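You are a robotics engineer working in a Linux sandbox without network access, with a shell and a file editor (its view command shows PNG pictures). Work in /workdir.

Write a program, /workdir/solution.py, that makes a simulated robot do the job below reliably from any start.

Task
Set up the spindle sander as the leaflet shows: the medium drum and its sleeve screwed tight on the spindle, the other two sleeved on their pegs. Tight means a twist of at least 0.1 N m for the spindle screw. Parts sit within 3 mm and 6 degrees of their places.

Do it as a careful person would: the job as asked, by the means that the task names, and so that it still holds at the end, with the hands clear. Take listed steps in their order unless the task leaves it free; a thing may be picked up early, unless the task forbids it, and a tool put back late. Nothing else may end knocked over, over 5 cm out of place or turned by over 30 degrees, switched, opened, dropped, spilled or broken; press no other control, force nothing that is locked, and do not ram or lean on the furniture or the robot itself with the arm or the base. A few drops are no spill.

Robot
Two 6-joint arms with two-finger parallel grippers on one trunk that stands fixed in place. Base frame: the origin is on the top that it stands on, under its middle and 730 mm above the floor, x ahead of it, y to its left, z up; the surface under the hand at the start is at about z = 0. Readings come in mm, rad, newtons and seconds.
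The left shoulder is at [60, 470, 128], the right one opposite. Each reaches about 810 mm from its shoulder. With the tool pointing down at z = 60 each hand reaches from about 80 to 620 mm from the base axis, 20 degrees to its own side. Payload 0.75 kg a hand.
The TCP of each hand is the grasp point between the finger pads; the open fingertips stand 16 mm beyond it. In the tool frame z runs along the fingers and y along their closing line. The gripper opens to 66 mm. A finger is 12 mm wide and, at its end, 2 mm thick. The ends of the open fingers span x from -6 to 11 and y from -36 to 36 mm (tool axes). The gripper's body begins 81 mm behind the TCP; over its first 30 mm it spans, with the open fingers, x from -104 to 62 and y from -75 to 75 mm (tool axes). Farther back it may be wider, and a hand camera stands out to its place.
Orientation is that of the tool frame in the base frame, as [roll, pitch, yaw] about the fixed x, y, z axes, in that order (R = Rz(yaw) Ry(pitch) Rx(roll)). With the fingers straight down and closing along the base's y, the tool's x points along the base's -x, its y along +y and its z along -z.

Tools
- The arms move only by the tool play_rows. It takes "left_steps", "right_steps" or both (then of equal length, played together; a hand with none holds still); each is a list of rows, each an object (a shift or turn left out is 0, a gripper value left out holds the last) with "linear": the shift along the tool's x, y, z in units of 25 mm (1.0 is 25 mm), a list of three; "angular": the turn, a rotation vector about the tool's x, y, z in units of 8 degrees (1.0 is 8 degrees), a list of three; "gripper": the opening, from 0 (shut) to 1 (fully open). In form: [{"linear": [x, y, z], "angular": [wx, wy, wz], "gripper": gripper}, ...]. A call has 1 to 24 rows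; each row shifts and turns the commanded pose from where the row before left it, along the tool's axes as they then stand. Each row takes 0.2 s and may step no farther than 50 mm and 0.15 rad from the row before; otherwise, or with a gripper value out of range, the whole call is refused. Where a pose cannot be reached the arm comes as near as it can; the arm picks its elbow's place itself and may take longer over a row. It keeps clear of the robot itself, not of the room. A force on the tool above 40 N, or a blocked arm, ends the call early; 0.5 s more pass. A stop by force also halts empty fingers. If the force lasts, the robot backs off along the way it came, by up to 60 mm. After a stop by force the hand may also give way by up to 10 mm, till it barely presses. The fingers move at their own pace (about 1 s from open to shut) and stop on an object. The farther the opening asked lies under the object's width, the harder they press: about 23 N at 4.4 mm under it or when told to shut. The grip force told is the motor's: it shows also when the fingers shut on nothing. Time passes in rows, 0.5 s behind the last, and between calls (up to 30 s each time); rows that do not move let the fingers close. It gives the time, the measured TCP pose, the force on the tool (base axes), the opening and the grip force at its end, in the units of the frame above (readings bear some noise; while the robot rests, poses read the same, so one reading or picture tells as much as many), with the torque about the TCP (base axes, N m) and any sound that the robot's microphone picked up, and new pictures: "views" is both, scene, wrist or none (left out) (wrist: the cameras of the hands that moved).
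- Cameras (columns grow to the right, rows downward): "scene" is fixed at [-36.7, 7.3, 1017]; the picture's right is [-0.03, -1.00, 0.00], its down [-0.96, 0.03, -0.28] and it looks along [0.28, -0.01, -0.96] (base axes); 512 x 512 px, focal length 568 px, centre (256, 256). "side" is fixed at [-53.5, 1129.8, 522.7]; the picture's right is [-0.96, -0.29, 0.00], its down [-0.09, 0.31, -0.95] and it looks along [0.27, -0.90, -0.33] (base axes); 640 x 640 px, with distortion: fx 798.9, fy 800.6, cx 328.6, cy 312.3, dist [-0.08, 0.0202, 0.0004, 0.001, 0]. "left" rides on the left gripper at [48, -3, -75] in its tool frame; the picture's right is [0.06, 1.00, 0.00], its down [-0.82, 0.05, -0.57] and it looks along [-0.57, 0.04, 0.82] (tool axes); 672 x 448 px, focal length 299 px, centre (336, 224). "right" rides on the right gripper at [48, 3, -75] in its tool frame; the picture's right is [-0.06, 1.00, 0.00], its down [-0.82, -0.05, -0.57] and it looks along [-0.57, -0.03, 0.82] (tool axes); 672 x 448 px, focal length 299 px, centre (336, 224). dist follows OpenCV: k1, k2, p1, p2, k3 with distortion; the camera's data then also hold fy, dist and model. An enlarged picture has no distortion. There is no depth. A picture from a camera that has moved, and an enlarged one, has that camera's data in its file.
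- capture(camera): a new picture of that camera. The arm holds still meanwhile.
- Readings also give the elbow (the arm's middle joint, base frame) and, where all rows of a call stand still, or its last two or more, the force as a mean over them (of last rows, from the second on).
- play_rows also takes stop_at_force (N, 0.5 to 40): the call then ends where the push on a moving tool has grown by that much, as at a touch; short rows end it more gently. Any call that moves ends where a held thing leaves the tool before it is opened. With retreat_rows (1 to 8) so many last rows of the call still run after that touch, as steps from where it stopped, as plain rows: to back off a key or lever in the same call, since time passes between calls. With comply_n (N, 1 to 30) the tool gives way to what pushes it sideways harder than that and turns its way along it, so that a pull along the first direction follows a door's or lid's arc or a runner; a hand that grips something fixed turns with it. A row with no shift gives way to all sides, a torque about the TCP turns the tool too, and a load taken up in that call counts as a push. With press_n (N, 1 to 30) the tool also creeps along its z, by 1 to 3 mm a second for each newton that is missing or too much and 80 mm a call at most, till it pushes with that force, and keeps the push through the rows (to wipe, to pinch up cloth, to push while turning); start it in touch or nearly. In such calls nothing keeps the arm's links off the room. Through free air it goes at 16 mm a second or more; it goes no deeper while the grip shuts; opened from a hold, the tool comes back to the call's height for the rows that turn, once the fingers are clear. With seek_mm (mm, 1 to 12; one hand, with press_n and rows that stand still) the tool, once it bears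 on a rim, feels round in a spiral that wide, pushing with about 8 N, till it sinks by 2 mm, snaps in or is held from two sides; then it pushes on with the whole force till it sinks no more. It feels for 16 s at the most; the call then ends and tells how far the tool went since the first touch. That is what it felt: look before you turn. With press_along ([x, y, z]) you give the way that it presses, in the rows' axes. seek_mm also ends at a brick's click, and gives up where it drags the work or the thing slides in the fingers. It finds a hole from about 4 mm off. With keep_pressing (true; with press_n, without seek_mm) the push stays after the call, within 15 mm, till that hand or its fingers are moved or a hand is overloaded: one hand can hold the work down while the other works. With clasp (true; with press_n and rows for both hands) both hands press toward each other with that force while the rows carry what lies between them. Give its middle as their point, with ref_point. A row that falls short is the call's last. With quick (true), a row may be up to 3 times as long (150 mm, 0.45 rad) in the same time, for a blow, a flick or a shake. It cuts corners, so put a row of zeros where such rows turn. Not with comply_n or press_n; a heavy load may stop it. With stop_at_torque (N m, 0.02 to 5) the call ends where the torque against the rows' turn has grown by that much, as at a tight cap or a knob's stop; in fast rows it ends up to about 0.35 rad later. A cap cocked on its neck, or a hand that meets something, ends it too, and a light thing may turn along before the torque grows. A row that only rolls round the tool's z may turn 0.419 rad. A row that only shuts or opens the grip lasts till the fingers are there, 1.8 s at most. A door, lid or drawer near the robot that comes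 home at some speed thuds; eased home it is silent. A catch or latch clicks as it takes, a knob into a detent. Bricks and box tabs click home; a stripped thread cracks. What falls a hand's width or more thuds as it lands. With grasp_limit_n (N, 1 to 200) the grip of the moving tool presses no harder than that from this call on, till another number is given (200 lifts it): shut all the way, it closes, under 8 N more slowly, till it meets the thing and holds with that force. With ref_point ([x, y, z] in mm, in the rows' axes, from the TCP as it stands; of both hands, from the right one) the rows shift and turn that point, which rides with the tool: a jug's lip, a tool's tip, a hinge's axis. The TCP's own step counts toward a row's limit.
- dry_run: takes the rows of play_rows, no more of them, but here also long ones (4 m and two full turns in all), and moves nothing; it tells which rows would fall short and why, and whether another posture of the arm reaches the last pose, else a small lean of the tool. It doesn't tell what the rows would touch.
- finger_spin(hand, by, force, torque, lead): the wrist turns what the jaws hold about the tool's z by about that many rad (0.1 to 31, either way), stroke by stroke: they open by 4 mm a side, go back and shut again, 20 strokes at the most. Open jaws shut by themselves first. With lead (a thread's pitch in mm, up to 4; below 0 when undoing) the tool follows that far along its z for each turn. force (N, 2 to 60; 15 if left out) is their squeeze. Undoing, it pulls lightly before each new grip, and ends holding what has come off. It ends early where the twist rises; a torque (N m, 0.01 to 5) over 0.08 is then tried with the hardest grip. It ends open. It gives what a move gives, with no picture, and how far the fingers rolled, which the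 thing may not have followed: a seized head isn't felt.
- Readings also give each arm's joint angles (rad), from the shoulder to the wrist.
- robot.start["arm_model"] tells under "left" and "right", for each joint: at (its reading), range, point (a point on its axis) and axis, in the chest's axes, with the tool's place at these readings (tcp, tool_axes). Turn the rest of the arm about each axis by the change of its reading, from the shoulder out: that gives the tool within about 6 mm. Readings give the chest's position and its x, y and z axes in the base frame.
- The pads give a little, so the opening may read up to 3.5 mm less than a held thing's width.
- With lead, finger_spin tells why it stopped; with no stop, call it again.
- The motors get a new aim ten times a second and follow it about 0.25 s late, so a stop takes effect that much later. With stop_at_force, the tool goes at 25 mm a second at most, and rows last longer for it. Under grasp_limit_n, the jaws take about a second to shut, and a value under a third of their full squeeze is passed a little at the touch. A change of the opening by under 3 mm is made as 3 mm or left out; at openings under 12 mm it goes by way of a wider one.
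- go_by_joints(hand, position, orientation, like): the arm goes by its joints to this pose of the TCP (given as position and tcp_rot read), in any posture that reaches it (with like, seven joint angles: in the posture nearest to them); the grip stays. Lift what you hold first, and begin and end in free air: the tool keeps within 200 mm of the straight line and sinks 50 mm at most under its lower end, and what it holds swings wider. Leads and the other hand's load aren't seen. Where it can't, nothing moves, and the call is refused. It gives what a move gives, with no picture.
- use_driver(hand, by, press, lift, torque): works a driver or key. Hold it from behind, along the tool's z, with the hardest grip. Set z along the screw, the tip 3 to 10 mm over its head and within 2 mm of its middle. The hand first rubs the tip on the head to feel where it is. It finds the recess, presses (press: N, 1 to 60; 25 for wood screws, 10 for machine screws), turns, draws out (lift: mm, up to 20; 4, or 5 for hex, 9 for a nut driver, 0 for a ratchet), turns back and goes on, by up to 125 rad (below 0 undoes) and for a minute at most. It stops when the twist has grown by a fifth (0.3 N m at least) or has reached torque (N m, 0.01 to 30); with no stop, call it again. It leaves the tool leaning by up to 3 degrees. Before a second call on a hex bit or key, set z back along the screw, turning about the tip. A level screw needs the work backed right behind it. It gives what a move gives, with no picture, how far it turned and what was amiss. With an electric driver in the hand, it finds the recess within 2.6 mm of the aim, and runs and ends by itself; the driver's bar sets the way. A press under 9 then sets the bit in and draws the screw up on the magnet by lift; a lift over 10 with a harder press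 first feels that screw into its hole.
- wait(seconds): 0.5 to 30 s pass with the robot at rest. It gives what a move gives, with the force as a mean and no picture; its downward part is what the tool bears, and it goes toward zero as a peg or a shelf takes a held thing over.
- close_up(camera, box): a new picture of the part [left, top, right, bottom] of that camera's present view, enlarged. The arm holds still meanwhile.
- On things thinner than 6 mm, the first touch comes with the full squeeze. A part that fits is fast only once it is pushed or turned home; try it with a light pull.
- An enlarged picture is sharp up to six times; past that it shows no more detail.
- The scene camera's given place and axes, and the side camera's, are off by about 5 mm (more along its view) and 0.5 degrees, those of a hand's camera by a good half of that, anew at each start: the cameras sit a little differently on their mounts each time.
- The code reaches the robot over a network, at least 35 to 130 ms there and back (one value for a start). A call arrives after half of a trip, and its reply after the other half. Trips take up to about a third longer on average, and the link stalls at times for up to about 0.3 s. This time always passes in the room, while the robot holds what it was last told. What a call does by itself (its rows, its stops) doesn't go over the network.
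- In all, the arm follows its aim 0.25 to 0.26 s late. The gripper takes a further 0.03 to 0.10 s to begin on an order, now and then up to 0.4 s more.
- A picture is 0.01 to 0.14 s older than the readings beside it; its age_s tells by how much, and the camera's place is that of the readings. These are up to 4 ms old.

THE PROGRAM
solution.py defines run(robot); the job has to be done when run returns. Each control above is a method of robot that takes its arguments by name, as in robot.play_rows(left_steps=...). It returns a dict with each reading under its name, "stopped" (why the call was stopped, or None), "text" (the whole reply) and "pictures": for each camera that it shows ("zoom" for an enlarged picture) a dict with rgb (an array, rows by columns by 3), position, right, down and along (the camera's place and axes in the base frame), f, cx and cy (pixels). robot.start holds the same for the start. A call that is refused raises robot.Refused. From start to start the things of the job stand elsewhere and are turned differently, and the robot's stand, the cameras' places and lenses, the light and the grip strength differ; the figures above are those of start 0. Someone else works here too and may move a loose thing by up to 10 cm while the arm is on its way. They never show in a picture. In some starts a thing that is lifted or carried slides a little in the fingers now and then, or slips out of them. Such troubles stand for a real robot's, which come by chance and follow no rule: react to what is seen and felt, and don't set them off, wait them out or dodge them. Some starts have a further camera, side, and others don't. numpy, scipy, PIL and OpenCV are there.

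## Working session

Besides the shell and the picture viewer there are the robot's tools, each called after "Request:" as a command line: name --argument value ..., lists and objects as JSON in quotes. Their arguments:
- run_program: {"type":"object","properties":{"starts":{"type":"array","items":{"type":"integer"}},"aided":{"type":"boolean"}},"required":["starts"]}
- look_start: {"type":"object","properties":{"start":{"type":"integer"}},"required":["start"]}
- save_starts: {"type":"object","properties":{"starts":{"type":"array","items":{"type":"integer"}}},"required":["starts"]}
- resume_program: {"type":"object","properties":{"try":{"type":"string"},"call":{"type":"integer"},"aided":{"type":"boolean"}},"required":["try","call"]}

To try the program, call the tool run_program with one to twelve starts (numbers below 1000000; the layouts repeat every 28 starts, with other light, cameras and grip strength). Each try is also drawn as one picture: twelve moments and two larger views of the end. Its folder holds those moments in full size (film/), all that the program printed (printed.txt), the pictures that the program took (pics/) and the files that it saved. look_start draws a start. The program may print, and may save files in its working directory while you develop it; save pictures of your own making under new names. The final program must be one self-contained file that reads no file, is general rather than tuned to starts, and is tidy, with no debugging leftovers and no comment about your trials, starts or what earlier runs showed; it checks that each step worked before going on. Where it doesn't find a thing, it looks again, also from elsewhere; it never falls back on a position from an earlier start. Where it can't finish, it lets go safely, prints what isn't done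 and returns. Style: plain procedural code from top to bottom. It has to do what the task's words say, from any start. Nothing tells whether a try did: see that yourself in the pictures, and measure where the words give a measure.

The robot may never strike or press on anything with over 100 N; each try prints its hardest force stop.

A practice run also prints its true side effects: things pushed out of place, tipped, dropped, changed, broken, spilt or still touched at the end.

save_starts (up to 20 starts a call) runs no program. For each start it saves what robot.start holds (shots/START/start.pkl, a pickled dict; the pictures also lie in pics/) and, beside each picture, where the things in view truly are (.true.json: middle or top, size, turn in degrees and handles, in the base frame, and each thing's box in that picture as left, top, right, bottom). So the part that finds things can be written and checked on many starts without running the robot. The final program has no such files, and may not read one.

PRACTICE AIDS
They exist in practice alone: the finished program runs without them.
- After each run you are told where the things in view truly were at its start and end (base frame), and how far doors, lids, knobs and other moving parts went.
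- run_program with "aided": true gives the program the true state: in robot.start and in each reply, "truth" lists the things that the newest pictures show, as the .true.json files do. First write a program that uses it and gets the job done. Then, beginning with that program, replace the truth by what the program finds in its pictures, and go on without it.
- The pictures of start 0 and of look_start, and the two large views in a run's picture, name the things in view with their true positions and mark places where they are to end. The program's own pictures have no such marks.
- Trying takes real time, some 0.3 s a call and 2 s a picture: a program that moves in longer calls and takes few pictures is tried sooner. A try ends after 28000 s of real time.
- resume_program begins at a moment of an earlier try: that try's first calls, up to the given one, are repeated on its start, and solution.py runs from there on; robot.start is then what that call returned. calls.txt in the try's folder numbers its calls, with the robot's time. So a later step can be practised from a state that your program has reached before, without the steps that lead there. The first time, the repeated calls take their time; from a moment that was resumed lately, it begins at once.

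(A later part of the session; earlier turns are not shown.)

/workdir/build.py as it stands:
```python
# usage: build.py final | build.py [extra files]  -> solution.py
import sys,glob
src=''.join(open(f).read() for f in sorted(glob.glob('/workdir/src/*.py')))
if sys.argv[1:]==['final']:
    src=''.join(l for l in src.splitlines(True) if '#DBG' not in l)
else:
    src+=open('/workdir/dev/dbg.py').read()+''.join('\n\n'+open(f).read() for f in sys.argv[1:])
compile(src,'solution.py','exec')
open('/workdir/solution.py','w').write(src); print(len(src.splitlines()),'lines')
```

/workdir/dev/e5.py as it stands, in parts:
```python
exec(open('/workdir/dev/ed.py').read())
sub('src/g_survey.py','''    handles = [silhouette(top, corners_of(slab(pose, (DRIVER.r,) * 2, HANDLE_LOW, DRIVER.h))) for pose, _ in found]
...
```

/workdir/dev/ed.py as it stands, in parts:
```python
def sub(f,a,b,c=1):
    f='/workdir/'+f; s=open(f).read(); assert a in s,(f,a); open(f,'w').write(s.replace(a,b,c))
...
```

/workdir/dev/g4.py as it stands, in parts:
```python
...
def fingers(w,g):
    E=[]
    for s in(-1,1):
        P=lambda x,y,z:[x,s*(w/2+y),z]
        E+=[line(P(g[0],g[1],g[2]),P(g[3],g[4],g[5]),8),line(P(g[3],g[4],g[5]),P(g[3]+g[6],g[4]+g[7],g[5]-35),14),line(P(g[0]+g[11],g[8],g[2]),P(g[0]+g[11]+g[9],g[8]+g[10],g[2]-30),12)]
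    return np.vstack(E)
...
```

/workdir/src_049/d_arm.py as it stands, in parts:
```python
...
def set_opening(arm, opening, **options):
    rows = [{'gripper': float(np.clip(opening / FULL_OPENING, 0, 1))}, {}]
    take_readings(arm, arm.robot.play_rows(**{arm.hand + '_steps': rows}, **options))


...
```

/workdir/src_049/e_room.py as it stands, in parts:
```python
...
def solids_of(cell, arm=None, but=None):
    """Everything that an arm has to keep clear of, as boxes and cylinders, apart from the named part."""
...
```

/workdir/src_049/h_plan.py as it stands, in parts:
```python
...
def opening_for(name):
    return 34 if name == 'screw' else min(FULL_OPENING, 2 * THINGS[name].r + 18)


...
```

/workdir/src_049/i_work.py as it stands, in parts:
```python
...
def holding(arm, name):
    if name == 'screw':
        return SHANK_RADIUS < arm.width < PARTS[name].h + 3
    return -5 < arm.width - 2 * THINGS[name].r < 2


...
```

```bash
cd /workdir && sed -n 1721,2329p solution.py
```

```text
               for spot in free_spots(cell, solids, name)[:12] for heading in HEADINGS[::2]]
    choices = [(extra + rest_cost(solids, arm.hand, name, arm.grasp, pose), pose)
               for extra, group in [*rest_choices(cell, solids, name), (3 * AWKWARD, tipping)] for pose in group]
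    return min(choices, key=lambda choice: choice[0])[1]


def plan_move(cell, name, away_from=None):
    """The cheapest way to take a part to its seat or, if that is awkward, to a rest from which it is easier.

    With away_from, the part is only to be cleared from that place.
    """
    solids, pose = solids_of(cell, but=name), cell.parts[name]
    ways = fitting_ways(cell, solids, name)
    best = plan_pick(solids, ways if away_from is None else [], name, pose)
    if best.cost < AWKWARD:
        return best
    most = 135 if name == 'screw' else 90 if PARTS[name].h > 30 else 45
    picks = [plan_pick(solids, [(AWKWARD / 2, arm, lean * DEG)], name, pose)
             for arm in cell.arms for lean in range(-most, most + 1, 15)]
    picks += rough_picks(cell, solids, pose) if name == 'screw' else []
    for extra, group in rest_choices(cell, solids, name, away_from):
        choices = [(extra + pick.cost + rest_cost(solids, pick.arm.hand, name, invert(pick.tool) @ pick.pose, rest),
                    pick, rest) for pick in picks if extra + pick.cost + 2.5 < best.cost for rest in group]
        cost, pick, rest = min(choices, key=lambda choice: choice[0], default=(np.inf, None, None))
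        if cost + 1.5 < best.cost:
            cost += plan_pick(solids, ways, name, rest).cost
            if cost < best.cost:
                best = Record(**{**vars(pick), 'cost': cost, 'rest': rest})
    return best


# ---------------------------------------------------------------- picking and fitting

def miss_of(arm, goal, point):
    """The way from a point of the tool to where the goal pose has it."""
    return carry(goal, point) - carry(tool_now(arm), point)


def sink(arm, goal, point, axis=UP, push=5):
    """Lowers the tool along an axis to a pose or till it pushes with that force. Returns how far it stays short."""
    free = arm.force @ axis
    beyond = max(-2.5, (goal - tool_aimed(arm))[:3, 3] @ axis)
    for step in range(10):
        if not go_straight(arm, shifted(goal, -beyond * axis), 6):
            break
        short = -miss_of(arm, goal, point) @ axis
        if short < 0.7 or arm.force @ axis - free > push or beyond > 12:
            break
        lag = arm.aim - arm.trim - arm.q
        arm.trim = arm.trim + 0.35 * np.clip(lag, -0.012, 0.012) * [0, 1, 0, 0, 0, 0]
        beyond += np.clip(0.4 * short, 1, 3)
    return -miss_of(arm, goal, point) @ axis


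def rise(arm, height, axis=UP, step=12):
    """Lifts the tool along an axis, as far as the arm reaches. Returns whether the move ran to its end."""
    tool = tool_aimed(arm)
    return go_straight(arm, shifted(tool, min(height, max(headroom(arm.hand, tool, axis), 10)) * axis), step)


def holding(arm, name):
    if name == 'screw':
        return SHANK_RADIUS < arm.width < PARTS[name].h + 3
    return -5 < arm.width - 2 * THINGS[name].r < 2


def shift_of(name, old, new):
    """How far a part's ends have moved between two poses."""
    ends = [[0, 0, 0], [0, 0, max(PARTS[name].h, PARTS[name].r)]]
    a, b = carry(old, ends), carry(new, ends)
    return min(np.linalg.norm(a - other, axis=1).max() for other in ([b, b[::-1]] if PARTS[name].h > 30 else [b]))


def look_over(cell, arm, name):
    """Updates the map from a hand's camera. Returns how far things round the named part stood off it, or None."""
    part, seen = PARTS[name], spot_parts(cell, snap(arm), loose_names(cell), 0.45)
    expected = seen.pop(name, cell.parts[name])
    pose = find_part(arm, name, expected, 12, 0.7)
    if pose is None:
        pic = snap(arm, middle_of(name, expected), np.hypot(part.r, part.h / 2) + 45)
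        on_sander = foot_level(name, expected) > BOARD_TOP + 11
        pose = spot_parts(cell, pic, [name], 0.25, name if on_sander else None).get(name)
    if pose is not None:
        seen[name] = pose
    shifts = [shift_of(other, cell.parts[other], pose) if other in cell.parts else np.inf
              for other, pose in seen.items() if np.linalg.norm(pose[:3, 3] - expected[:3, 3]) < 130]
    cell.parts.update(seen)
    return max(shifts) if name in seen else None


def viewpoint(cell, place):
    """The arm and the tool's pose from which a camera looks down on a place most easily. The pose may be None."""
    solids, shape, choices = solids_of(cell), hand_shape(FULL_OPENING), []
    for arm in cell.arms:
        for heading in heading_from(arm.hand, place) + np.arange(-90, 91, 30) * DEG:
            for slant in np.array([12, 25, 38, 50]) * DEG:
                tool = camera_over(arm, place, heading, slant, 250)
                choices.append((pose_cost(solids, arm.hand, tool, (-25, 0), shape) + 2 * slant, arm, tool))
    cost, arm, tool = min(choices, key=lambda choice: choice[0])
    return arm, tool if cost < np.inf else None


def bring_hand(cell, arm, tool):
    """Parks the other arm and takes this one's open hand to a pose. Returns whether it got there."""
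    for other in cell.arms:
        if other is not arm:
            park(cell, other)
    return travel(cell, arm, tool, FULL_OPENING)


def approach(cell, name, away_from):
    """Brings a hand over a part. Returns the plan for it, or None if the part is not where the map has it."""
    for attempt in range(5):
        plan = plan_move(cell, name, away_from)
        if plan.cost < np.inf:
            arm, view = plan.arm, look_pose(solids_of(cell, but=name), plan.arm.hand, plan.tool)
        else:
            arm, view = viewpoint(cell, middle_of(name, cell.parts[name]))
            if view is None or attempt:
                break
        if not bring_hand(cell, arm, view):
            shun(cell, arm, plan.tool if plan.cost < np.inf else view)
            continue
        shift = look_over(cell, arm, name)
        if shift is None:
            return None
        if shift < 7 and plan.cost < np.inf:
            break
    return plan


def reach_for(arm, name, pose, tool):
    """Guides the open fingers round a part. Returns its pose as last seen, or None if they did not get there."""
    part, way = PARTS[name], way_out(tool)
    top = carry(pose, [[0, 0, 0], [0, 0, part.h]])[:, 2].max() + part.r * np.hypot(*pose[:2, 2])
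    hover = top + 9 - tip_level(tool)
    grasp, leeway = invert(pose) @ tool, [1.0, 2.0] if name == 'screw' else [2.0, min(2.0, 31.2 - part.r)]
    set_opening(arm, opening_for(name))
    for height, reach in ((hover + 25, 9), (hover, 4)):
        if not come_down(arm, shifted(tool, min(height, headroom(arm.hand, tool, way)) * way), 0.9):
            return None
        pose = find_part(arm, name, pose, reach)
        if pose is None:
            return None
        tool = off_the_ground(name, pose, pose @ grasp)
    for attempt in range(6):
        miss = miss_of(arm, tool, part.pad)
        if abs(miss @ tool[:3, 1]) < leeway[1] and abs(miss @ np.cross(way, tool[:3, 1])) < leeway[0]:
            break
        if not come_down(arm, shifted(tool, hover * way)):
            return None
    short = sink(arm, tool, part.pad, way)
    return pose if short < 3 else None


def pick(cell, arm, name, pose, tool):
    """Takes a part with the planned grasp. Returns whether the hand holds it, lifted."""
    pose = reach_for(arm, name, pose, tool)
    if pose is not None:
        set_opening(arm, 0, grasp_limit_n=PARTS[name].squeeze)
        if holding(arm, name):
            arm.held, arm.grasp = name, invert(tool_now(arm)) @ pose
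            if abs(arm.grasp[1, 2]) < 0.2:
                arm.grasp = frame(about_y(np.arctan2(arm.grasp[0, 2], arm.grasp[2, 2])), arm.grasp[:3, 3] * [1, 0, 1])
            del cell.parts[name]
            rise(arm, 100, pose[:3, 2] if pose[2, 2] > 0.99 else UP)
            if holding(arm, name):
                return True
        arm.held = None
        set_opening(arm, opening_for(name))
    shun(cell, arm, tool)
    rise(arm, 80, way_out(tool))
    return False


def put_down(cell, arm, rest=None):
    """Sets the held part down in that pose or, failing that, wherever is easiest, and lets it go."""
    name = arm.held
    if name in PARTS and holding(arm, name) and abs(arm.grasp[1, 2]) < 0.3:
        measure_grasp(arm)
    for attempt in range(4):
        solids = solids_of(cell)
        if not holding(arm, name):
            break
        if rest is None or rest_cost(solids, arm.hand, name, arm.grasp, rest) == np.inf:
            rest = easiest_rest(cell, solids, arm)
        tool = off_the_ground(name, rest, rest @ invert(arm.grasp))
        if travel(cell, arm, shifted(tool, 50 * UP)) and come_down(arm, shifted(tool, 12 * UP), 0.9):
            sink(arm, shifted(tool, -3 * UP), THINGS[name].pad, push=4)
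            rest = shifted(rest, (tool_now(arm) @ arm.grasp - rest)[:3, 3] * [1, 1, 0])
            if name in PARTS:
                cell.parts[name] = rest
            else:
                cell.driver = rest
            break
        shun(cell, arm, tool)
        rise(arm, 40)
        rest = None
    arm.held = None
    set_opening(arm, opening_for(name))
    rise(arm, 100)


def tool_for(arm, seat):
    """The tool's pose that puts the held part on a seat while turning it as little as can be."""
    axes = tool_aimed(arm)[:3, :3] @ arm.grasp[:3, :3]
    return frame(swing(axes[:, 2], seat[:3, 2]) @ axes, seat[:3, 3]) @ invert(arm.grasp)


def sight(cell, arm, sander, reach, entered=False):
    """The sander's pose from a new picture; None if that is unclear or the held part has turned or gone."""
    pic, axis = snap(arm), arm.grasp[:3, 2]
    if not holding(arm, arm.held):
        return None
    if entered and arm.held.endswith('sleeve'):
        known = top_unmoved(arm, pic)
    else:
        known = grasp_unchanged(arm, pic) or measure_grasp(arm)
    if not known or angle_between(axis, arm.grasp[:3, 2]) > 8 * DEG:
        return None
    pic.held = arm.held, invert(arm.mount) @ arm.grasp
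    return find_sander(cell, pic, sander, reach)


def held_on(arm, sander, name):
    """The held part's pose over its seat, with heights counted as on the sander."""
    return invert(seat_pose(sander, name, 0)) @ tool_now(arm) @ arm.grasp


def enter(cell, arm, name):
    """Guides the held part's lower end over its post. Returns the sander's pose as last seen, or None on failure."""
    part, sander = PARTS[name], cell.sander
    for attempt, (height, gain, reach) in enumerate([(20, 1.0, 24), (9, 0.8, 6)] + [(4.5, 0.6, 0)] * 14, -2):
        if not come_down(arm, tool_for(arm, seat_pose(sander, name, part.entry + height)), gain):
            return None
        sander = sight(cell, arm, sander, reach)
        if sander is None:
            return None
        miss = np.hypot(*held_on(arm, sander, name)[:2, 3])
        if attempt > 1 and miss > 8:
            return None
        if attempt >= 0 and miss < 0.7 + 0.05 * attempt:
            level = max(release_level(name, arm.grasp), part.entry - 6)
            sink(arm, tool_for(arm, seat_pose(sander, name, level)), arm.grasp[:3, 3], sander[:3, 2])
            sander = sight(cell, arm, sander, 0, entered=True)
            if sander is None or held_on(arm, sander, name)[2, 3] < min(level + 3.2, part.entry - 0.5):
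                return sander
    return None


def fit_on(cell, arm, name, seat):
    """Carries the held part to a pose on its seat and lets it go there. Returns whether it got that far."""
    part, axis = PARTS[name], cell.sander[:3, 2]
    above = shifted(seat, (part.entry + 35 - release_level(name, arm.grasp)) * axis) @ invert(arm.grasp)
    sander = enter(cell, arm, name) if travel(cell, arm, above) else None
    if sander is None:
        return False
    level = release_level(name, arm.grasp)
    goal, free = tool_for(arm, seat_pose(sander, name, level)), arm.force @ axis
    if held_on(arm, sander, name)[2, 3] > level + 10:
        if not go_straight(arm, shifted(goal, 6 * axis), 5, stop_at_force=18) or arm.force @ axis > free + 6.5:
            return False
    short = sink(arm, goal, arm.grasp[:3, 3], axis)
    if short > 8:
        return False
    set_opening(arm, 2 * part.r + 6)
    arm.held = None
    tip = carry(invert(sander) @ tool_now(arm), FINGER_TIP)
    rise(arm, max(part.entry, part.seat[2] + part.h) + 25 - tip[2], axis)
    return True


# ---------------------------------------------------------------- tightening the screw

def fit_driver(pic, guess, lowest, reach):
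    """The driver's pose in the camera's frame, searched within reach pixels, or None."""
    guess = guess @ frame(origin=DRIVER.grip * UP)
    scales = 1 + np.linspace(-1, 1, 5) * reach / 400
    tilts = np.linspace(-1, 1, 3) * 0.07 if reach < 40 else np.linspace(-1, 1, 5) * 0.16
    for patched in (True, False):
        outline = handle_outline(lowest, patched)
        starts = [slide_outline(pic, variants(guess @ nudge([0, 0, z, 0, tilt, 0]), np.zeros(3), scales), outline,
                                reach, False) for z in (-10, 0, 10) for tilt in tilts]
        pose, share, _ = max((fit_outline(pic, start, outline, [3, 3, 3, 0.03, 0.04, 0.04], (8, 6, 4, 3, 2), False)
                              for start in [guess, *starts]), key=lambda found: found[1])
        if share > 0.7:
            return pose @ frame(origin=-DRIVER.grip * UP)
    return None


def measure_driver(arm, lowest=0):
    """Measures how the driver sits in the fingers. Returns whether it was seen there."""
    pic = snap(arm)
    for reach in (10, 60):
        pose = fit_driver(pic, invert(arm.mount) @ arm.grasp, lowest, reach)
        if pose is not None:
            arm.grasp = arm.mount @ pose
            return holding(arm, 'driver')
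    return False


def look_past_driver(arm, place, radius):
    pic = snap(arm, place, radius)
    pic.held = 'driver', invert(arm.mount) @ arm.grasp
    return pic


def find_head(arm, expected, reach):
    """The pose of the screw head's top, searched within reach mm by way of the disc under it, or None."""
    screw, disc = PARTS['screw'], PARTS['clamp disc']

    def disc_outline(eye):
        edges = part_edges('clamp disc', eye)
        return edges[np.hypot(edges[:, 0], edges[:, 1]) > disc.r - 2]

    def head_outline(eye):
        return screw_edges(eye + screw.h * UP, False) - np.r_[screw.h * UP, 0, 0, 0]

    pic = look_past_driver(arm, carry(expected, -8 * UP), disc.r + 4 + reach)
    guess = invert(pic.view) @ expected @ frame(origin=-(disc.h + 7) * UP)
    starts = [slide_outline(pic, [pose], disc_outline, int((reach + 2) * pic.f / guess[2, 3]))
              for pose in variants(guess, np.zeros(3), (0.97, 0.985, 1, 1.015, 1.03))]
    below, share, _ = max((fit_outline(pic, start, disc_outline, [3, 3, 4, 0.003, 0.003, 0.001]) for start in starts),
                          key=lambda found: found[1])
    head, head_share, _ = max((fit_outline(pic, below @ frame(origin=(disc.h + height) * UP), head_outline,
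                                           [0.3, 0.3, 2, 0.002, 0.002, 0.001], (4, 3, 2)) for height in (4, 6, 8, 10)),
                              key=lambda found: found[1])
    return pic.view @ head if share > 0.4 and head_share > 0.5 else None


def find_socket(arm, expected, reach):
    """The pose of the mouth of the driver's hole in its block, searched within reach mm, or None."""
    def outline(eye):
        return np.vstack([rectangle_edges([0, 0, 0], BLOCK_HALF[::-1], 4), circle_edges([0, 0, 0], SOCKET_RADIUS, 60)])

    pic = look_past_driver(arm, expected[:3, 3], 50 + reach)
    guess = invert(pic.view) @ expected
    starts = variants(guess, np.zeros(3), turns=[(0, 0, a * DEG) for a in (-6, -3, 0, 3, 6)])
    guess = slide_outline(pic, starts, outline, int((reach + 2) * pic.f / guess[2, 3]))
    pose, share, _ = fit_outline(pic, guess, outline, [3, 3, 3, 0.003, 0.003, 0.04])
    return pic.view @ pose if share > 0.45 else None


def aim_driver(cell, arm, find, target, leeway):
    """Brings the driver's tip just over a target. Returns the target's pose as last seen, or None."""
    solids, shape, axis = solids_of(cell, arm), hand_shape(2 * DRIVER.r), target[:3, 2]
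    headings = HEADINGS if find is find_head else [0]
    tools = [target @ frame(about_z(heading)) @ invert(arm.grasp) for heading in headings]
    tool = min(tools, key=lambda tool: pose_cost(solids, arm.hand, tool, (-15, 15, 45), shape))
    if not travel(cell, arm, shifted(tool, 45 * axis)):
        return None
    for height, gain, reach in [(28, 0.9, 16), (14, 0.8, 5)] + [(5, 0.6, 2)] * 10:
        come_down(arm, tool_for(arm, shifted(target, height * axis)), gain)
        target = find(arm, target, reach) if measure_driver(arm) else None
        if target is None:
            return None
        over = invert(target) @ tool_now(arm) @ arm.grasp
        if height < 10 and np.hypot(*over[:2, 3]) < leeway:
            return target
        leeway += 0.05
    return None


def in_block(cell):
    return cell.driver is not None and cell.driver[2, 2] > 0.9


def driver_grasp(cell, arm):
    """The cost of the best grasp of the driver and the tool's pose in its frame. It is held in balance if it lies."""
    solids, shape = solids_of(Record(**{**vars(cell), 'driver': None})), hand_shape(DRIVER_OPENING)
    choices = [(0, grasp_pose('driver', DRIVER_LEAN))] if in_block(cell) else [
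        (abs(lower - 15) / 10 + (lean / 12) ** 2, shifted(grasp_pose('driver', DRIVER_LEAN + lean * DEG), -lower * UP))
        for lower in (-10, 0, 15, 30) for lean in range(-56, 29, 14)]
    return min(((cost + pose_cost(solids, arm.hand, cell.driver @ grasp, (0, 30, 70), shape), grasp)
                for cost, grasp in choices), key=lambda choice: choice[0])


def take_driver(cell, arm, grasp):
    """Takes the driver by its sides, so that the camera sees its tip, and lifts it."""
    lowest, backed = SOCKET_DEPTH * in_block(cell), shifted(grasp, [14, 0, 0])
    if not bring_hand(cell, arm, shifted(cell.driver @ backed, (headroom(arm.hand, cell.driver @ backed) + 5) * UP)):
        return
    for height, reach in ((85, 100), (60, 20)) if in_block(cell) else ((65, 100), (35, 20)):
        come_down(arm, shifted(cell.driver @ backed, height * UP), 0.9)
        pic = snap(arm)
        pose = fit_driver(pic, invert(pic.view) @ cell.driver, lowest, reach)
        if pose is None:
            return
        cell.driver = driver = pic.view @ pose
        if in_block(cell):
            cell.stand = cell.driver = frame(swing(driver[:3, 2], UP) @ driver[:3, :3], driver[:3, 3])
    if not in_block(cell):
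        set_opening(arm, DRIVER_OPENING)
    if go_straight(arm, shifted(driver @ grasp, 8 * UP), 8):
        go_straight(arm, shifted(driver @ grasp, 0.7 * miss_of(arm, tool_aimed(arm), DRIVER.pad)), 4)
        set_opening(arm, 0, grasp_limit_n=DRIVER.squeeze)
        arm.grasp = invert(tool_now(arm)) @ driver
        if measure_driver(arm, lowest):
            arm.held, cell.driver = 'driver', None
            rise(arm, SOCKET_DEPTH + 36, step=8)
            measure_driver(arm)
            return
    leave_driver(cell, arm)


def fetch_driver(cell, arm):
    """Gets the driver into the hand from its block or from where it has fallen. Returns whether the hand holds it.

    If it can only be taken at a lean that is unfit for work, it is first laid down in a better place.
    """
    for attempt in range(6):
        if arm.held and holding(arm, 'driver'):
            return True
        if cell.driver is None or attempt > 1:
            arm.held = None
            rise(arm, 60)
            survey(cell, 'driver')
        if cell.driver is None:
            continue
        cost, grasp = driver_grasp(cell, arm)
        if cost < np.inf or in_block(cell):
            take_driver(cell, arm, grasp)
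        elif not clear_round(cell, carry(cell.driver, DRIVER.grip * UP)):
            break
        if arm.held and abs(lean_of(arm.grasp) - DRIVER_LEAN) > 21 * DEG:
            put_down(cell, arm)
    return arm.held is not None and holding(arm, 'driver')


def leave_driver(cell, arm):
    set_opening(arm, FULL_OPENING)
    arm.held = None
    go_straight(arm, shifted(tool_aimed(arm), 12 * cell.driver[:3, 0] + 90 * UP), 10)


def press_driver(arm, head, force):
    """Presses the driver on the screw, which makes it run, while it gets on. Returns whether its clutch let go."""
    depths = [-np.inf] * 2
    for spell in range(6):
        take_readings(arm, arm.robot.play_rows(**{arm.hand + '_steps': [{}] * 20}, press_n=force,
                                               press_along=(-arm.grasp[:3, 2]).tolist()))
        tip = carry(invert(head) @ tool_now(arm), arm.grasp[:3, 3])
        depths.append(-tip[2])
        if 'click' in arm.heard or arm.stopped or depths[-1] < depths[-3] + 0.6 or np.linalg.norm(tip) > 28:
            break
    return 'click' in arm.heard


def drive_screw(cell, arm, force):
    """Runs the screw home and draws the driver off it. Returns whether the clutch let go on the seated screw."""
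    expected = seat_pose(cell.sander, 'screw') @ frame(origin=(PARTS['screw'].h + 4) * UP)
    head = aim_driver(cell, arm, find_head, expected, 0.7)
    if head is None:
        return False
    axis = head[:3, 2]
    sink(arm, tool_for(arm, shifted(head, -2 * axis)), arm.grasp[:3, 3], axis)
    slack = arm.torque @ axis
    clicked = press_driver(arm, head, force)
    for step in range(5):
        if arm.torque @ axis > slack + 0.12:
            go_straight(arm, tool_aimed(arm) @ arm.grasp @ frame(about_z(DEG)) @ invert(arm.grasp), 8)
    for step in range(12):
        if carry(invert(head) @ tool_now(arm), arm.grasp[:3, 3])[2] < 22:
            go_straight(arm, shifted(tool_aimed(arm), 15 * axis), 8)
    settle(arm, arm.q)
    return clicked


def return_driver(cell, arm):
    """Sets the driver back into its block. Returns whether it stands there."""
    mouth = aim_driver(cell, arm, find_socket, cell.stand @ frame(origin=SOCKET_DEPTH * UP), 1.0)
    if mouth is None:
        return False
    cell.stand, tip = mouth @ frame(origin=-SOCKET_DEPTH * UP), arm.grasp[:3, 3]
    if sink(arm, tool_for(arm, shifted(mouth, -12 * UP)), tip) < 6:
        go_straight(arm, tool_for(arm, shifted(cell.stand, 6 * UP)), 5, stop_at_force=20)
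        sink(arm, tool_for(arm, cell.stand), tip)
    if measure_driver(arm, SOCKET_DEPTH) and carry(invert(cell.stand) @ tool_now(arm), arm.grasp[:3, 3])[2] < 15:
        cell.driver = cell.stand
        leave_driver(cell, arm)
        return True
    rise(arm, SOCKET_DEPTH + 20)
    return False


def tighten(cell):
    """Tightens the screw with the driver and puts that back. Returns whether the screw is tight."""
    arm, tight = cell.arms[HANDS.index('right')], False
    for attempt in range(5):
        if tight or not fetch_driver(cell, arm):
            break
        tight = drive_screw(cell, arm, DRIVER_PRESS + attempt)
    for attempt in range(5):
        if in_block(cell) or not fetch_driver(cell, arm) or return_driver(cell, arm):
            break
    if arm.held:
        put_down(cell, arm)
    if not in_block(cell):
        print('Not done: the screwdriver is not back in its block.')
    return tight


# ---------------------------------------------------------------- the job

def new_cell(robot):
    """What is known of the bench. Till it is mapped, things are taken to stand in its middle."""
    board = frame(origin=BENCH_MIDDLE + BOARD_TOP * UP)
    return Record(robot=robot, arms=[new_arm(robot, hand) for hand in HANDS], mapped=False,
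                  camera=as_picture(robot.start['pictures']['scene']), scene_shift=np.zeros(3),
                  board=board, sander=shifted(board, -SANDER_FOOT * UP), stand=stand_on(board), driver=None,
                  leaflet=None, parts={}, fitted=[], shunned=[], misses={name: [] for name in PARTS})


def check_seat(cell, arm, name):
    """Looks whether a part rests on its seat and notes where it is. Returns whether it does."""
    pose, height = find_on_post(cell, arm, name)
    if -SEATED < height < SEATED + (SCREW_LOOSE if name == 'screw' else 2 * (PARTS[name].h > 30)):
        cell.fitted.append(name)
        cell.parts.pop(name, None)
    elif pose is not None:
        cell.parts.setdefault(name, pose)
    return name in cell.fitted


def search(cell, name):
    """Looks for a part with the scene camera, then with the hands' cameras. Returns whether it was found."""
    survey(cell, name)
    if name in cell.parts:
        offset = middle_of(name, invert(seat_pose(cell.sander, name)) @ cell.parts[name])
        if np.hypot(*offset[:2]) > 25:
            return True
    seat = carry(cell.sander, [*PARTS[name].seat[:2], 0])
    beside = sorted(carry(cell.sander, [(x, y, SANDER_FOOT) for x, y in BESIDE_SANDER]), key=lambda place: -place[0])
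    for place in [seat, *beside, *carry(cell.board, [(x, y, 0) for x, y in ROUND_BOARD])]:
        arm, view = viewpoint(cell, place)
        if view is not None and bring_hand(cell, arm, view):
            if place is seat and check_seat(cell, arm, name):
                return True
            if name not in cell.parts:
                pic = snap(arm, place, 120 if place is seat else 0)
                cell.parts.update(spot_parts(cell, pic, [name], 0.22, name))
        if name in cell.parts:
            return True
    return False


def move(cell, name, away_from=None):
    """Takes a part one move on: to its seat or to a better place. Returns False if there is no way to take it."""
    plan = approach(cell, name, away_from)
    if plan is None:
        cell.misses[name].append(middle_of(name, cell.parts.pop(name)))
        return True
    if plan.cost == np.inf:
        return False
    arm = plan.arm
    if not pick(cell, arm, name, plan.pose, plan.tool):
        return True
    for attempt in range(3 if plan.rest is None else 0):
        measure_grasp(arm)
        cost, seat = best_seat(cell, solids_of(cell), arm, name, arm.grasp)
        if cost == np.inf or all(abs(lean_of(arm.grasp) - usual) > 6 * DEG for usual, _ in fitting_leans(name)):
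            break
        if fit_on(cell, arm, name, seat):
            check_seat(cell, arm, name)
            return True
        if not holding(arm, name):
            break
        shun(cell, arm, seat @ invert(arm.grasp))
        rise(arm, max(PARTS[name].entry + 35 - held_on(arm, cell.sander, name)[2, 3], 20), cell.sander[:3, 2])
        if attempt == 1:
            survey(cell)
    put_down(cell, arm, plan.rest)
    return True


def clear_round(cell, place, but=None):
    """Moves away one of the parts that stand close to a place. Returns False if none can be."""
    gaps = {name: np.linalg.norm(middle_of(name, pose) - place) for name, pose in cell.parts.items() if name != but}
    return any(move(cell, name, place) for name in sorted(gaps, key=gaps.get)[:2] if gaps[name] < 130)


def install(cell, name):
    """Gets a part from wherever it is onto its seat. Returns whether it rests there."""
    dead_ends = 0
    for attempt in range(18):
        if name not in cell.parts and not (search(cell, name) or search(cell, name)):
            break
        if not (name in cell.fitted or move(cell, name) or clear_round(cell, middle_of(name, cell.parts[name]), name)):
            dead_ends += 1
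            del cell.parts[name]
        if name in cell.fitted or dead_ends > 3:
            break
    return name in cell.fitted


def run(robot):
    cell = new_cell(robot)
    steps = [*list(PARTS)[:6], 'tighten', *list(PARTS)[6:]]
    try:
        ready = cell.mapped or any(survey(cell) and calibrate(cell) for attempt in range(3))
        while ready and steps and (tighten(cell) if steps[0] == 'tighten' else install(cell, steps[0])):
            steps.pop(0)
    except robot.Refused as refusal:
        print('A move was refused:', refusal)
    for arm in cell.arms:
        if arm.held:
            put_down(cell, arm)
        park(cell, arm)
    print('Not done: ' + ', '.join(steps) if steps else 'The sander is set up.')
```

```bash
cd /workdir && cat dev/dbg.py | head -80; cat dev/xh.py; cat lgs; grep -n "DBG" src/*.py | cut -c1-170
```

```text
def overlay(pic, items, scale=1):
    im = cv2.resize(np.clip(255 * (pic.rgb / 255.) ** 0.75, 0, 255).astype(np.uint8), None, fx=scale, fy=scale, interpolation=cv2.INTER_CUBIC)
    for k, (pose, outline, held) in enumerate(items):
        e = visible_edges(pic, pose, outline, held)
        for u in project(pic, carry(pose, e[:, :3])):
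            cv2.circle(im, (int(((u[0] + .5) * scale - .5) * 16), int(((u[1] + .5) * scale - .5) * 16)), 14, [(0, 255, 255), (255, 0, 255), (0, 255, 0)][k % 3], -1, cv2.LINE_AA, 4)
    return im


DBG = Record(n=0, verbose=False, keep=True, more={})
import builtins


def log(*a):
    with open('log.txt', 'a') as f: builtins.print(*a, file=f)

np.set_printoptions(precision=2, suppress=True, linewidth=170)


def savepic(pic, f):
    import pickle
    pickle.dump(('bench', Record(f=pic.f, centre=pic.centre, view=pic.view, held=None, png=cv2.imencode('.png', pic.rgb)[1], free=np.packbits(pic.free)), []), open(f, 'wb'))


def show(tag, pic, items):
    DBG.n += 1
    cv2.imwrite('d%03d_%s.jpg' % (DBG.n, tag.replace(' ', '_')), overlay(pic, items)[..., ::-1], [cv2.IMWRITE_JPEG_QUALITY, 90])
    if items and DBG.keep:
        import pickle
        pickle.dump((tag, Record(f=pic.f, centre=pic.centre, view=pic.view, held=pic.held, png=cv2.imencode('.png', pic.rgb)[1], free=np.packbits(pic.free)), [i[0] for i in items]), open('d%03d.pkl' % DBG.n, 'wb'))
    return DBG.n
import pickle
class Counter:
    def __init__(s, r): s.r = r; s.n = 0; s.start = r.start; s.Refused = r.Refused
    def __getattr__(s, k):
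        def f(**kw):
            s.n += 1; return getattr(s.r, k)(**kw)
        return f
def dump(cell, name):
    global new_arm
    pickle.dump((cell.robot.n, Record(**{**vars(cell), 'robot': None, 'arms': [Record(**{**vars(a), 'robot': None}) for a in cell.arms]})), open(name.replace(' ', '_') + '.pkl', 'wb'))
    log('dump', name, 'call', cell.robot.n)
def load(robot, f):
    robot.n, cell = pickle.load(open(f, 'rb')); cell.robot = robot
    for a in cell.arms: a.robot = robot
    return cell
def dev_start(cell, steps):
    robot = Counter(cell.robot); DBG.t = robot.start['t']; DBG.reply = robot.start
    cell.robot = robot
    for a in cell.arms: a.robot = robot
    if RESUME:
        cell = load(robot, RESUME); last = RESUME.split('/')[-1][:-4].replace('_', ' ')
        steps = steps[steps.index(last) + 1:] if last in steps else steps
    return cell, steps
if RESUME:
    def new_cell(robot): return Record(robot=robot, arms=[])
#!/bin/bash
# lgs run from to : log section
awk -v a="$2" -v b="$3" '$0 ~ "^===== "a {p=1} p && b != "" && $0 ~ "^(=====|dump) "b {exit} p' runs/$1/log.txt | grep -v "^travel\|   sink" | cut -c1-${4:-150}
src/d_arm.py:15:    DBG.t, DBG.reply = reply['t'], reply  #DBG
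src/d_arm.py:54:            log('STOP', DBG.t, arm.hand, arm.stopped)  #DBG
src/d_arm.py:99:        log('REFUSE', joint_room(q))  #DBG
src/d_arm.py:102:        log('ADRIFT down', (arm.aim - arm.q) / DEG)  #DBG
src/d_arm.py:122:        log('SETTLE REFUSED')  #DBG
src/e_room.py:143:    log('travel', hand, round(np.abs(chosen[1] - first).max(), 2), round(np.abs(chosen[3] - last).max(), 2), round(best, 1), np.round([e[1] for e in end
src/e_room.py:157:        log('ADRIFT', (arm.aim - arm.q) / DEG)  #DBG
src/f_look.py:40:                log('  wide', round(share, 2), round(other[1], 2))  #DBG
src/f_look.py:42:    log('  sander', show('sander', pic, [(pose, outline, True)] + ([(pic.held[1], lambda e: part_edges(pic.held[0], e), False)] if pic.held else [])), ro
src/f_look.py:54:    if share < .85: log('  mount', show('mount', bare, [(pose, lambda eye: edges, True)]), round(share, 2), (tip @ invert(pose))[:3, 3])  #DBG
src/f_look.py:102:    if len(views) in (5, 10): log('  calib', (found.x * doubt)[:18] / DEG, cell.sander[:3, 3], cell.sander[:2, 2] / DEG, 'worst', np.abs(found.fun[25:])
src/f_look.py:146:    DBG.outline = lambda e: outline(e - pivot) + np.r_[pivot, 0, 0, 0]  #DBG
src/f_look.py:180:    DBG.tries = [t[1] for t in tries]  #DBG
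src/f_look.py:189:    log('  part', name, show('part', pic, [(invert(pic.view) @ pose, lambda e: part_edges(name, e), True)]), round(share, 2), middle_of(name, pose), mid
src/f_look.py:231:    log('  post', name, show('post', pic, [(top, outline, True)]), round(share, 2), (invert(back @ seat) @ top)[:3, 3] - part.h * UP, np.round([t[1] for
src/f_look.py:260:    log('  held', name, show('held', pic, [(pose, DBG.outline, False)]), round(share, 2), (invert(guess) @ pose)[:3, 3], turn_vector((invert(guess) @ po
src/f_look.py:272:    if not (share > 0.45 and moved < 1.8): log('  changed', round(share, 2), round(moved, 1))  #DBG
src/f_look.py:280:    log('  top', round(share, 2), (invert(known) @ pose)[:3, 3])  #DBG
src/g_survey.py:108:    log('sander', np.sort([s for _, s in found])[::-1][:3])  #DBG
src/g_survey.py:121:    log('board', round(share, 2))  #DBG
src/g_survey.py:129:    log('leaflet', round(share, 2))  #DBG
src/g_survey.py:279:    DBG.top = top  #DBG
src/g_survey.py:306:            DBG.more[id(pose)] = share, inner, outer  #DBG
src/g_survey.py:310:    DBG.info = [DBG.more.get(id(p), (s, 0, 0)) for s, p in found]; DBG.more.clear()  #DBG
src/g_survey.py:328:    DBG.choices = choices  #DBG
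src/g_survey.py:353:    log('driver', np.round([s for _, s in found], 2), np.round(scores, 2))  #DBG
src/g_survey.py:366:    savepic(pic, 'bench%d.pkl' % DBG.t)  #DBG
src/g_survey.py:372:        log('sander at', sander[:3, 3], sander[:2, 2] / DEG)  #DBG
src/g_survey.py:384:        if sought: log('  scores', sought, *[np.r_[c[0] * 100, middle_of(sought, c[2]), c[2][2, 2] * 100].round() for c in sorted([c for c in DBG.choi
src/g_survey.py:385:        log('survey', DBG.t, *['%s %s' % (n, np.r_[middle_of(n, p), p[2, 2] * 100].round()) for n, p in cell.parts.items()])  #DBG
src/h_plan.py:79:    log('shun', arm.hand)  #DBG
src/h_plan.py:128:            DBG.count = count  #DBG
src/i_work.py:18:        log('   sink', round(beyond, 1), round(short, 1), arm.force)  #DBG
src/i_work.py:55:        log('  over', show('over', pic, [(invert(pic.view) @ (expected if pose is None else pose), lambda e: part_edges(name, e), True)]), np.sort([c[0] 
src/i_work.py:58:    log('  shifts', {n: round(shift_of(n, cell.parts[n], p)) for n, p in seen.items() if n in cell.parts})  #DBG
src/i_work.py:90:            log('plan', name, round(plan.cost, 1), plan.arm.hand, round(plan.lean / DEG), DBG.t, '' if plan.rest is None else plan.rest[:3, 2:].T.ravel()
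src/i_work.py:93:            log('no plan', name)  #DBG
src/i_work.py:124:        log('  pick miss', np.array([miss @ np.cross(way, tool[:3, 1]), miss @ tool[:3, 1], miss @ way + hover]))  #DBG
src/i_work.py:130:    log('  at grasp', miss_of(arm, tool, part.pad), arm.force, DBG.t)  #DBG
src/i_work.py:139:        log('  width', round(arm.width - 2 * PARTS[name].r, 1), DBG.reply[arm.hand + '_gripper_force'])  #DBG
src/i_work.py:167:        log('put down', name, rest[:3, 3], rest[:3, 2], rest_cost(solids, arm.hand, name, arm.grasp, rest))  #DBG
src/i_work.py:220:        if attempt >= 0: over = held_on(arm, sander, name); log(' hover', over[:3, 3] - part.entry * UP, over[:2, 2] / DEG, arm.force)  #DBG
src/i_work.py:227:            if sander is not None: over = held_on(arm, sander, name); log(' entered', over[:3, 3] - part.entry * UP, over[:2, 2] / DEG, arm.force)  #DBG
src/i_work.py:244:            log('JAM', free, arm.force)  #DBG
src/i_work.py:247:    over = held_on(arm, sander, name); log(' down', round(short, 1), over[:3, 3] - part.seat[2] * UP, over[:2, 2] / DEG, arm.force)  #DBG
src/j_driver.py:16:        log('  driver', show('driver', pic, [(pose, outline, False)]), patched, round(share, 2), (invert(guess) @ pose)[:3, 3], turn_vector((invert(gue
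src/j_driver.py:59:    log('  head', show('head', pic, [(head, head_outline, True), (below, disc_outline, True), (pic.held[1], driver_edges, False)]), round(share, 2), ro
src/j_driver.py:73:    log('  socket', show('socket', pic, [(pose, outline, True), (pic.held[1], driver_edges, False)]), round(share, 2), (invert(expected) @ pic.view @ p
src/j_driver.py:91:        log(' tip', over[:3, 3], over[:2, 2] / DEG, arm.force)  #DBG
src/j_driver.py:130:        log('  at driver', miss_of(arm, driver @ grasp, DRIVER.pad) @ driver[:3, :3], arm.force)  #DBG
src/j_driver.py:156:        log('===== driver', attempt, round(cost, 1), cell.driver[:3, 2:].T.ravel(), round(lean_of(invert(grasp)) / DEG), DBG.t)  #DBG
src/j_driver.py:179:        log(' press', tip, arm.force, arm.torque, arm.heard, DBG.t)  #DBG
src/j_driver.py:199:            log(' unwind', round(slack, 2), arm.torque, arm.heard)  #DBG
src/j_driver.py:204:    log(' settled', (arm.q - arm.aim) / DEG, DBG.t)  #DBG
src/j_driver.py:217:    log(' returned', carry(invert(cell.stand) @ tool_now(arm), tip), arm.force)  #DBG
src/k_job.py:42:                best = max(DBG.choices, key=lambda c: c[0], default=(0, 0, np.eye(4)))  #DBG
src/k_job.py:43:                log('  search', show('search', pic, [(invert(pic.view) @ best[2], lambda e: part_edges(name, e), True)]), place.round(), np.sort([c[0] for
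src/k_job.py:88:        log('=====', name, attempt, DBG.t)  #DBG
src/k_job.py:102:    cell, steps = dev_start(cell, steps)  #DBG
src/k_job.py:105:        dump(cell, 'ready')  #DBG
src/k_job.py:107:            dump(cell, steps[0])  #DBG
```

```bash
cd /workdir && ls runs/049_start185 | head -20; grep -i "stop\|thud\|left the" runs/049_start*/log.txt | cut -c1-200 | head -40; head -5 runs/049_start185/calls.txt; cat runs/049_start185/printed.txt
```

```text
bench5.pkl
calls.txt
clamp_disc.pkl
d001.pkl
d001_sander.jpg
d002.pkl
d002_sander.jpg
d003.pkl
d003_sander.jpg
d004.pkl
d004_sander.jpg
d005.pkl
d005_sander.jpg
d006.pkl
d006_sander.jpg
d007.pkl
d007_sander.jpg
d008.pkl
d008_sander.jpg
d009.pkl
1 3.9 s play_rows
2 5.4 s play_rows
3 5.5 s close_up
4 5.5 s close_up
5 5.6 s close_up
The sander is set up.
```

```bash
cd /workdir && for r in 181 183 185 186 188 189 190 191; do echo "#### $r"; awk '/^===== /{if(prev!=""&&$0 !~ / 0 [0-9]/){print prev; print buf}; prev=$0; buf=""; next} !/^travel|   sink|  sander|  part|hover|  shifts|pick miss|^dump|  wide/{buf=buf substr($0,1,95) "\n"}' runs/049_start$r/log.txt | grep -v "^$" | grep "=====\|plan\|shun\|put down\|changed\|held\|post\|width\|JAM\|down" | awk '{printf "%s | ", substr($0,1,58)} /post|put down/{}END{print ""}' | sed 's/| =====/\n=====/g; s/  */ /g' | cut -c1-620; done
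```

```text
#### 181
===== throat ring 0 280.7 | plan throat ring 8.2 left -30 280.7 | width -1.7 30.7 | held throat ring 47 0.99 [-1.11 0.08 -0.28] [ 0.18 0.2 | down 3.0 [-1.07 -1.61 9.48] [ 0.74 -0.13] [-1.2 5.1 7. | post throat ring 53 0.0 [-0. -0. 0.] [0. 0. 0. 0. 0.] F 
===== screw 0 420.9 | plan screw 10.7 right 105 420.9 [ 0.49 0.86 0.15 356. | width -1.4 31.1 | held screw 70 0.54 [ 1.07 -0.3 0.9 ] [-0.91 0.2 0. | put down screw [356.76 47.77 14.87] [0.49 0.86 0.15] 1.0 
===== small drum 0 682.5 | plan small drum 4.7 left 30 682.5 | width -2.4 12.8 | held small drum 116 0.91 [ 0.5 -0.34 0.99] [-0.3 -0.3 | down 1.3 [-1. -0.84 1.32] [ 0.24 -0.1 ] [0.2 0.5 7.4] | 
#### 183
===== clamp disc 0 325.8 | plan clamp disc 8.9 right -15 325.8 | plan clamp disc 8.8 right -15 340.6 | shun right 
===== screw 0 437.6 | plan screw 9.4 left -90 437.6 [ 0. 0.99 0.15 438.39 | width -1.4 29.9 | held screw 76 0.72 [-2.48 0.31 -1.2 ] [ 0.32 0.16 -0. | put down screw [438.39 133.59 14.87] [0. 0.99 0.15] 0.7 | 
#### 185
===== small drum 0 656.7 | plan small drum 14.0 right -60 656.7 | shun right 
===== small drum 1 692.8 | plan small drum 15.4 right -60 692.8 | shun right 
===== small drum 2 719.5 | plan small drum 16.0 left -90 719.5 [ -0.5 0.87 0. | width -2.3 12.3 | held small drum 127 0.87 [ 1.03 -1.35 -0.24] [-1.31 0.7 | put down small drum [485.59 364.16 24.7 ] [-0.5 0.87 0 | 
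#### 186
===== throat ring 0 319.9 | plan throat ring 6.9 left -22 319.9 | width -1.4 21.2 | held throat ring 52 1.0 [-0.47 0.05 -0.75] [ 0.12 -0.04 | down 2.1 [-0.75 -0.04 9.18] [ 1.04 -0.28] [-0.9 2.4 6. | post throat ring 58 0.0 [-0. 0. 0.] [0. 0. 0. 0. 0.] F 
===== screw 0 467.2 | plan screw 13.3 right -75 467.2 [ -0. -0.99 0.15 | width -1.3 21.1 | held screw 74 0.75 [ 1.06 -0.06 0.37] [-0.24 -0.86 -0. | put down screw [ 394.06 -191.75 14.87] [-0. -0.99 0.1 
===== large sleeve 0 804.8 | plan large sleeve 2.5 right 0 804.8 | plan large sleeve 2.7 right 0 810.0 | width -2.2 7.0 | held large sleeve 127 0.81 [ 0.51 -0.09 -0.31] [-0.1 -0 | down 2.0 [-0.02 -0.11 2. ] [-0.16 -0.02] [-1.1 -0.2 7. | post large sleeve 134 0.75 [-0.14 1.63 54.15] [0.4 0.5 
===== large sleeve 1 864.3 | plan large sleeve 2.6 left 0 864.3 | 
#### 188
===== throat ring 0 265.5 | plan throat ring 6.1 left -15 265.5 | width -1.6 21.6 | held throat ring 44 0.95 [-0.36 0.09 0.18] [ 0.06 0.0 | down 1.3 [-1.21 0.52 7.82] [ 0.48 -1.23] [-0.3 0.9 6. | post throat ring 50 0.94 [-0.45 0.04 8.59] [0.56 0.74 
===== throat ring 1 324.3 | plan throat ring 7.3 left 15 324.3 
===== screw 0 427.0 | plan screw 9.8 left 90 427.0 [ -0. -0.99 0.15 455.44 | shun left 
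===== screw 1 450.3 | plan screw 9.9 left -90 450.3 [ 0. 0.99 0.15 475.44 | width -1.2 21.0 | held screw 74 0.76 [-1.95 -1.11 -1.77] [-3.21 -0.68 0.0 | put down screw [475.44 254.48 14.87] [0. 0.99 0.15] 0.7 | 
#### 189
===== screw 0 433.5 | plan screw 10.9 right 90 433.5 [ 0.49 0.86 0.15 344.1 | width -1.6 33.2 | held screw 76 0.7 [-1.54 -2.28 -1.12] [-6.1 0.06 -0. | put down screw [344.14 -11.15 14.87] [0.49 0.86 0.15] 1.3 
===== large sleeve 0 794.9 | plan large sleeve 2.5 right 0 794.9 | shun right 
===== large sleeve 1 813.1 | plan large sleeve 2.5 right 0 813.1 | 
#### 190
===== small drum 0 679.3 | plan small drum 9.7 right -52 679.3 | width -2.4 11.8 | held small drum 112 0.61 [-13.5 -1.77 0.55] [-1.77 1 | held small drum 113 0.83 [-18.99 1.35 1.37] [ 1.37 1 | put down small drum [ 256.27 -316.4 12. ] [0. 0. 1.] 0 | 
#### 191
===== throat ring 0 308.2 | plan throat ring 8.1 left -30 308.2 | width -1.6 28.3 | held throat ring 50 1.0 [-1.23 0.12 0.06] [ 0.11 0.84 | down 0.5 [-1.02 -2.32 7.86] [1.17 0.55] [-0.9 3.1 7. ] | post throat ring 56 0.0 [-0. -0. 0.] [0. 0. 0. 0. 0.] F 
===== small sleeve 0 785.5 | plan small sleeve 6.7 right -30 785.5 | width -1.0 5.6 | held small sleeve 135 0.9 [-8.98 -0.78 1.43] [-0.87 7. | held small sleeve 136 0.86 [-0.01 -0.01 -0.01] [-0.01 0 | put down small sleeve [ 290.77 -348.49 12. ] [0. 0. 1.] | 
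```

```bash
cd /workdir && cat > /tmp/e1.py <<'EOF'
exec(open('/workdir/dev/ed.py').read())
sub('src/i_work.py', '''def shift_of(name, old, new):''', '''def still_held(arm):
    """Whether the hand still holds what it took. If that has slipped out, the hand counts as empty."""
    if arm.held and not holding(arm, arm.held):
        print(f'The {arm.held} slipped out of the fingers.')
        arm.held = None
    return arm.held is not None


def shift_of(name, old, new):''')
sub('src/i_work.py', '''            if holding(arm, name):
                return True
        arm.held = None
        set_opening(arm, opening_for(name))
''', '''            if still_held(arm):
                return True
        set_opening(arm, opening_for(name))
''')
sub('src/i_work.py', '''        solids = solids_of(cell)
        if not holding(arm, name):
            break
''', '''        solids = solids_of(cell)
        if not still_held(arm):
            break
''')
sub('src/j_driver.py', '''        if arm.held and holding(arm, 'driver'):
            return True
        if cell.driver is None or attempt > 1:
            arm.held = None
''', '''        if still_held(arm):
            return True
        if cell.driver is None or attempt > 1:
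''')
sub('src/j_driver.py', '''    return arm.held is not None and holding(arm, 'driver')''', '''    return still_held(arm)''')
sub('src/k_job.py', '''ready = cell.mapped or any(''', '''ready = any(''')
s=open('/workdir/build.py').read()
s=s.replace("else:\n    src+=", "else:\n    src=src.replace('ready = any(','ready = cell.mapped or any(')\n    src+=")
open('/workdir/build.py','w').write(s)
EOF
cat dev/ed.py; python3 /tmp/e1.py; diff -r src src_049; cat dev/xd.py dev/res_drop.py
```

```text
def sub(f,a,b,c=1):
    f='/workdir/'+f; s=open(f).read(); assert a in s,(f,a); open(f,'w').write(s.replace(a,b,c))
def setfn(f,name,text):
    """replace (or append) a top-level function"""
    import re
    f='/workdir/'+f; s=open(f).read(); m=re.search(r'^def %s\(.*?(?=^\n\n(?:def |# ---)|\Z)'%name,s,re.S|re.M); text=text.strip('\n')+'\n'
    s=s[:m.start()]+text+s[m.end():] if m else s+'\n\n'+text
    open(f,'w').write(s)
diff -r src/i_work.py src_049/i_work.py
39,46d38
< def still_held(arm):
<     """Whether the hand still holds what it took. If that has slipped out, the hand counts as empty."""
<     if arm.held and not holding(arm, arm.held):
<         print(f'The {arm.held} slipped out of the fingers.')
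<         arm.held = None
<     return arm.held is not None
< 
< 
154c146
<             if still_held(arm):
---
>             if holding(arm, name):
155a148
>         arm.held = None
169c162
<         if not still_held(arm):
---
>         if not holding(arm, name):
diff -r src/j_driver.py src_049/j_driver.py
147c147
<         if still_held(arm):
---
>         if arm.held and holding(arm, 'driver'):
149a150
>             arm.held = None
162c163
<     return still_held(arm)
---
>     return arm.held is not None and holding(arm, 'driver')
diff -r src/k_job.py src_049/k_job.py
104c104
<         ready = any(survey(cell) and calibrate(cell) for attempt in range(3))
---
>         ready = cell.mapped or any(survey(cell) and calibrate(cell) for attempt in range(3))
# practice harness: lets go of things at awkward places to exercise the recovery
import zlib
_enter, _aim = enter, aim_driver
DBG.dropped = set()
def rng_for(cell, name):
    return np.random.default_rng([int(abs(cell.board[0, 3]) * 10), zlib.crc32(name.encode()), SEED])
def enter(cell, arm, name):
    rng = rng_for(cell, name)
    if name in DBG.dropped or name not in DROP or rng.random() > DROP[name]:
        return _enter(cell, arm, name)
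    DBG.dropped.add(name); part = PARTS[name]; a = rng.random() * 2 * np.pi
    far = rng.random() < FAR; d = rng.uniform(20, 62) if far else rng.uniform(1.5, 6)
    for h in (20, 9):
        come_down(arm, tool_for(arm, seat_pose(cell.sander, name, part.entry + h)), 1.0)
    s = sight(cell, arm, cell.sander, 24); s = cell.sander if s is None else s
    come_down(arm, tool_for(arm, shifted(seat_pose(s, name, part.entry + 4), d * np.array([np.cos(a), np.sin(a), 0]))), 0.8)
    log('DROP', name, round(d, 1), DBG.t); set_opening(arm, 66)
    return None
def aim_driver(cell, arm, find, target, leeway):
    rng = rng_for(cell, 'driver')
    if 'driver' in DBG.dropped or rng.random() > DROP.get('driver', 0):
        return _aim(cell, arm, find, target, leeway)
    DBG.dropped.add('driver'); f = rng.uniform(0.1, 0.8)
    tool = tool_aimed(arm); tip = (tool @ arm.grasp)[:3, 3]
    travel(cell, arm, shifted(tool, f * (target[:3, 3] + 45 * UP - tip)))
    log('DROP driver', round(f, 2), DBG.t); set_opening(arm, 66)
    return None
RESUME=None
SEED=1; FAR=0.3
DROP={'throat ring':.35,'medium drum':.15,'medium sleeve':.2,'screw':.35,'driver':1,'large sleeve':.15,'small sleeve':.15}
```

```bash
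cd /workdir && echo "RESUME=None" > dev/res.py && python3 build.py dev/res.py dev/xh.py && df -h /workdir | tail -1
```

```text
2459 lines
/dev/vda        252G   27G   55G  33% /
```

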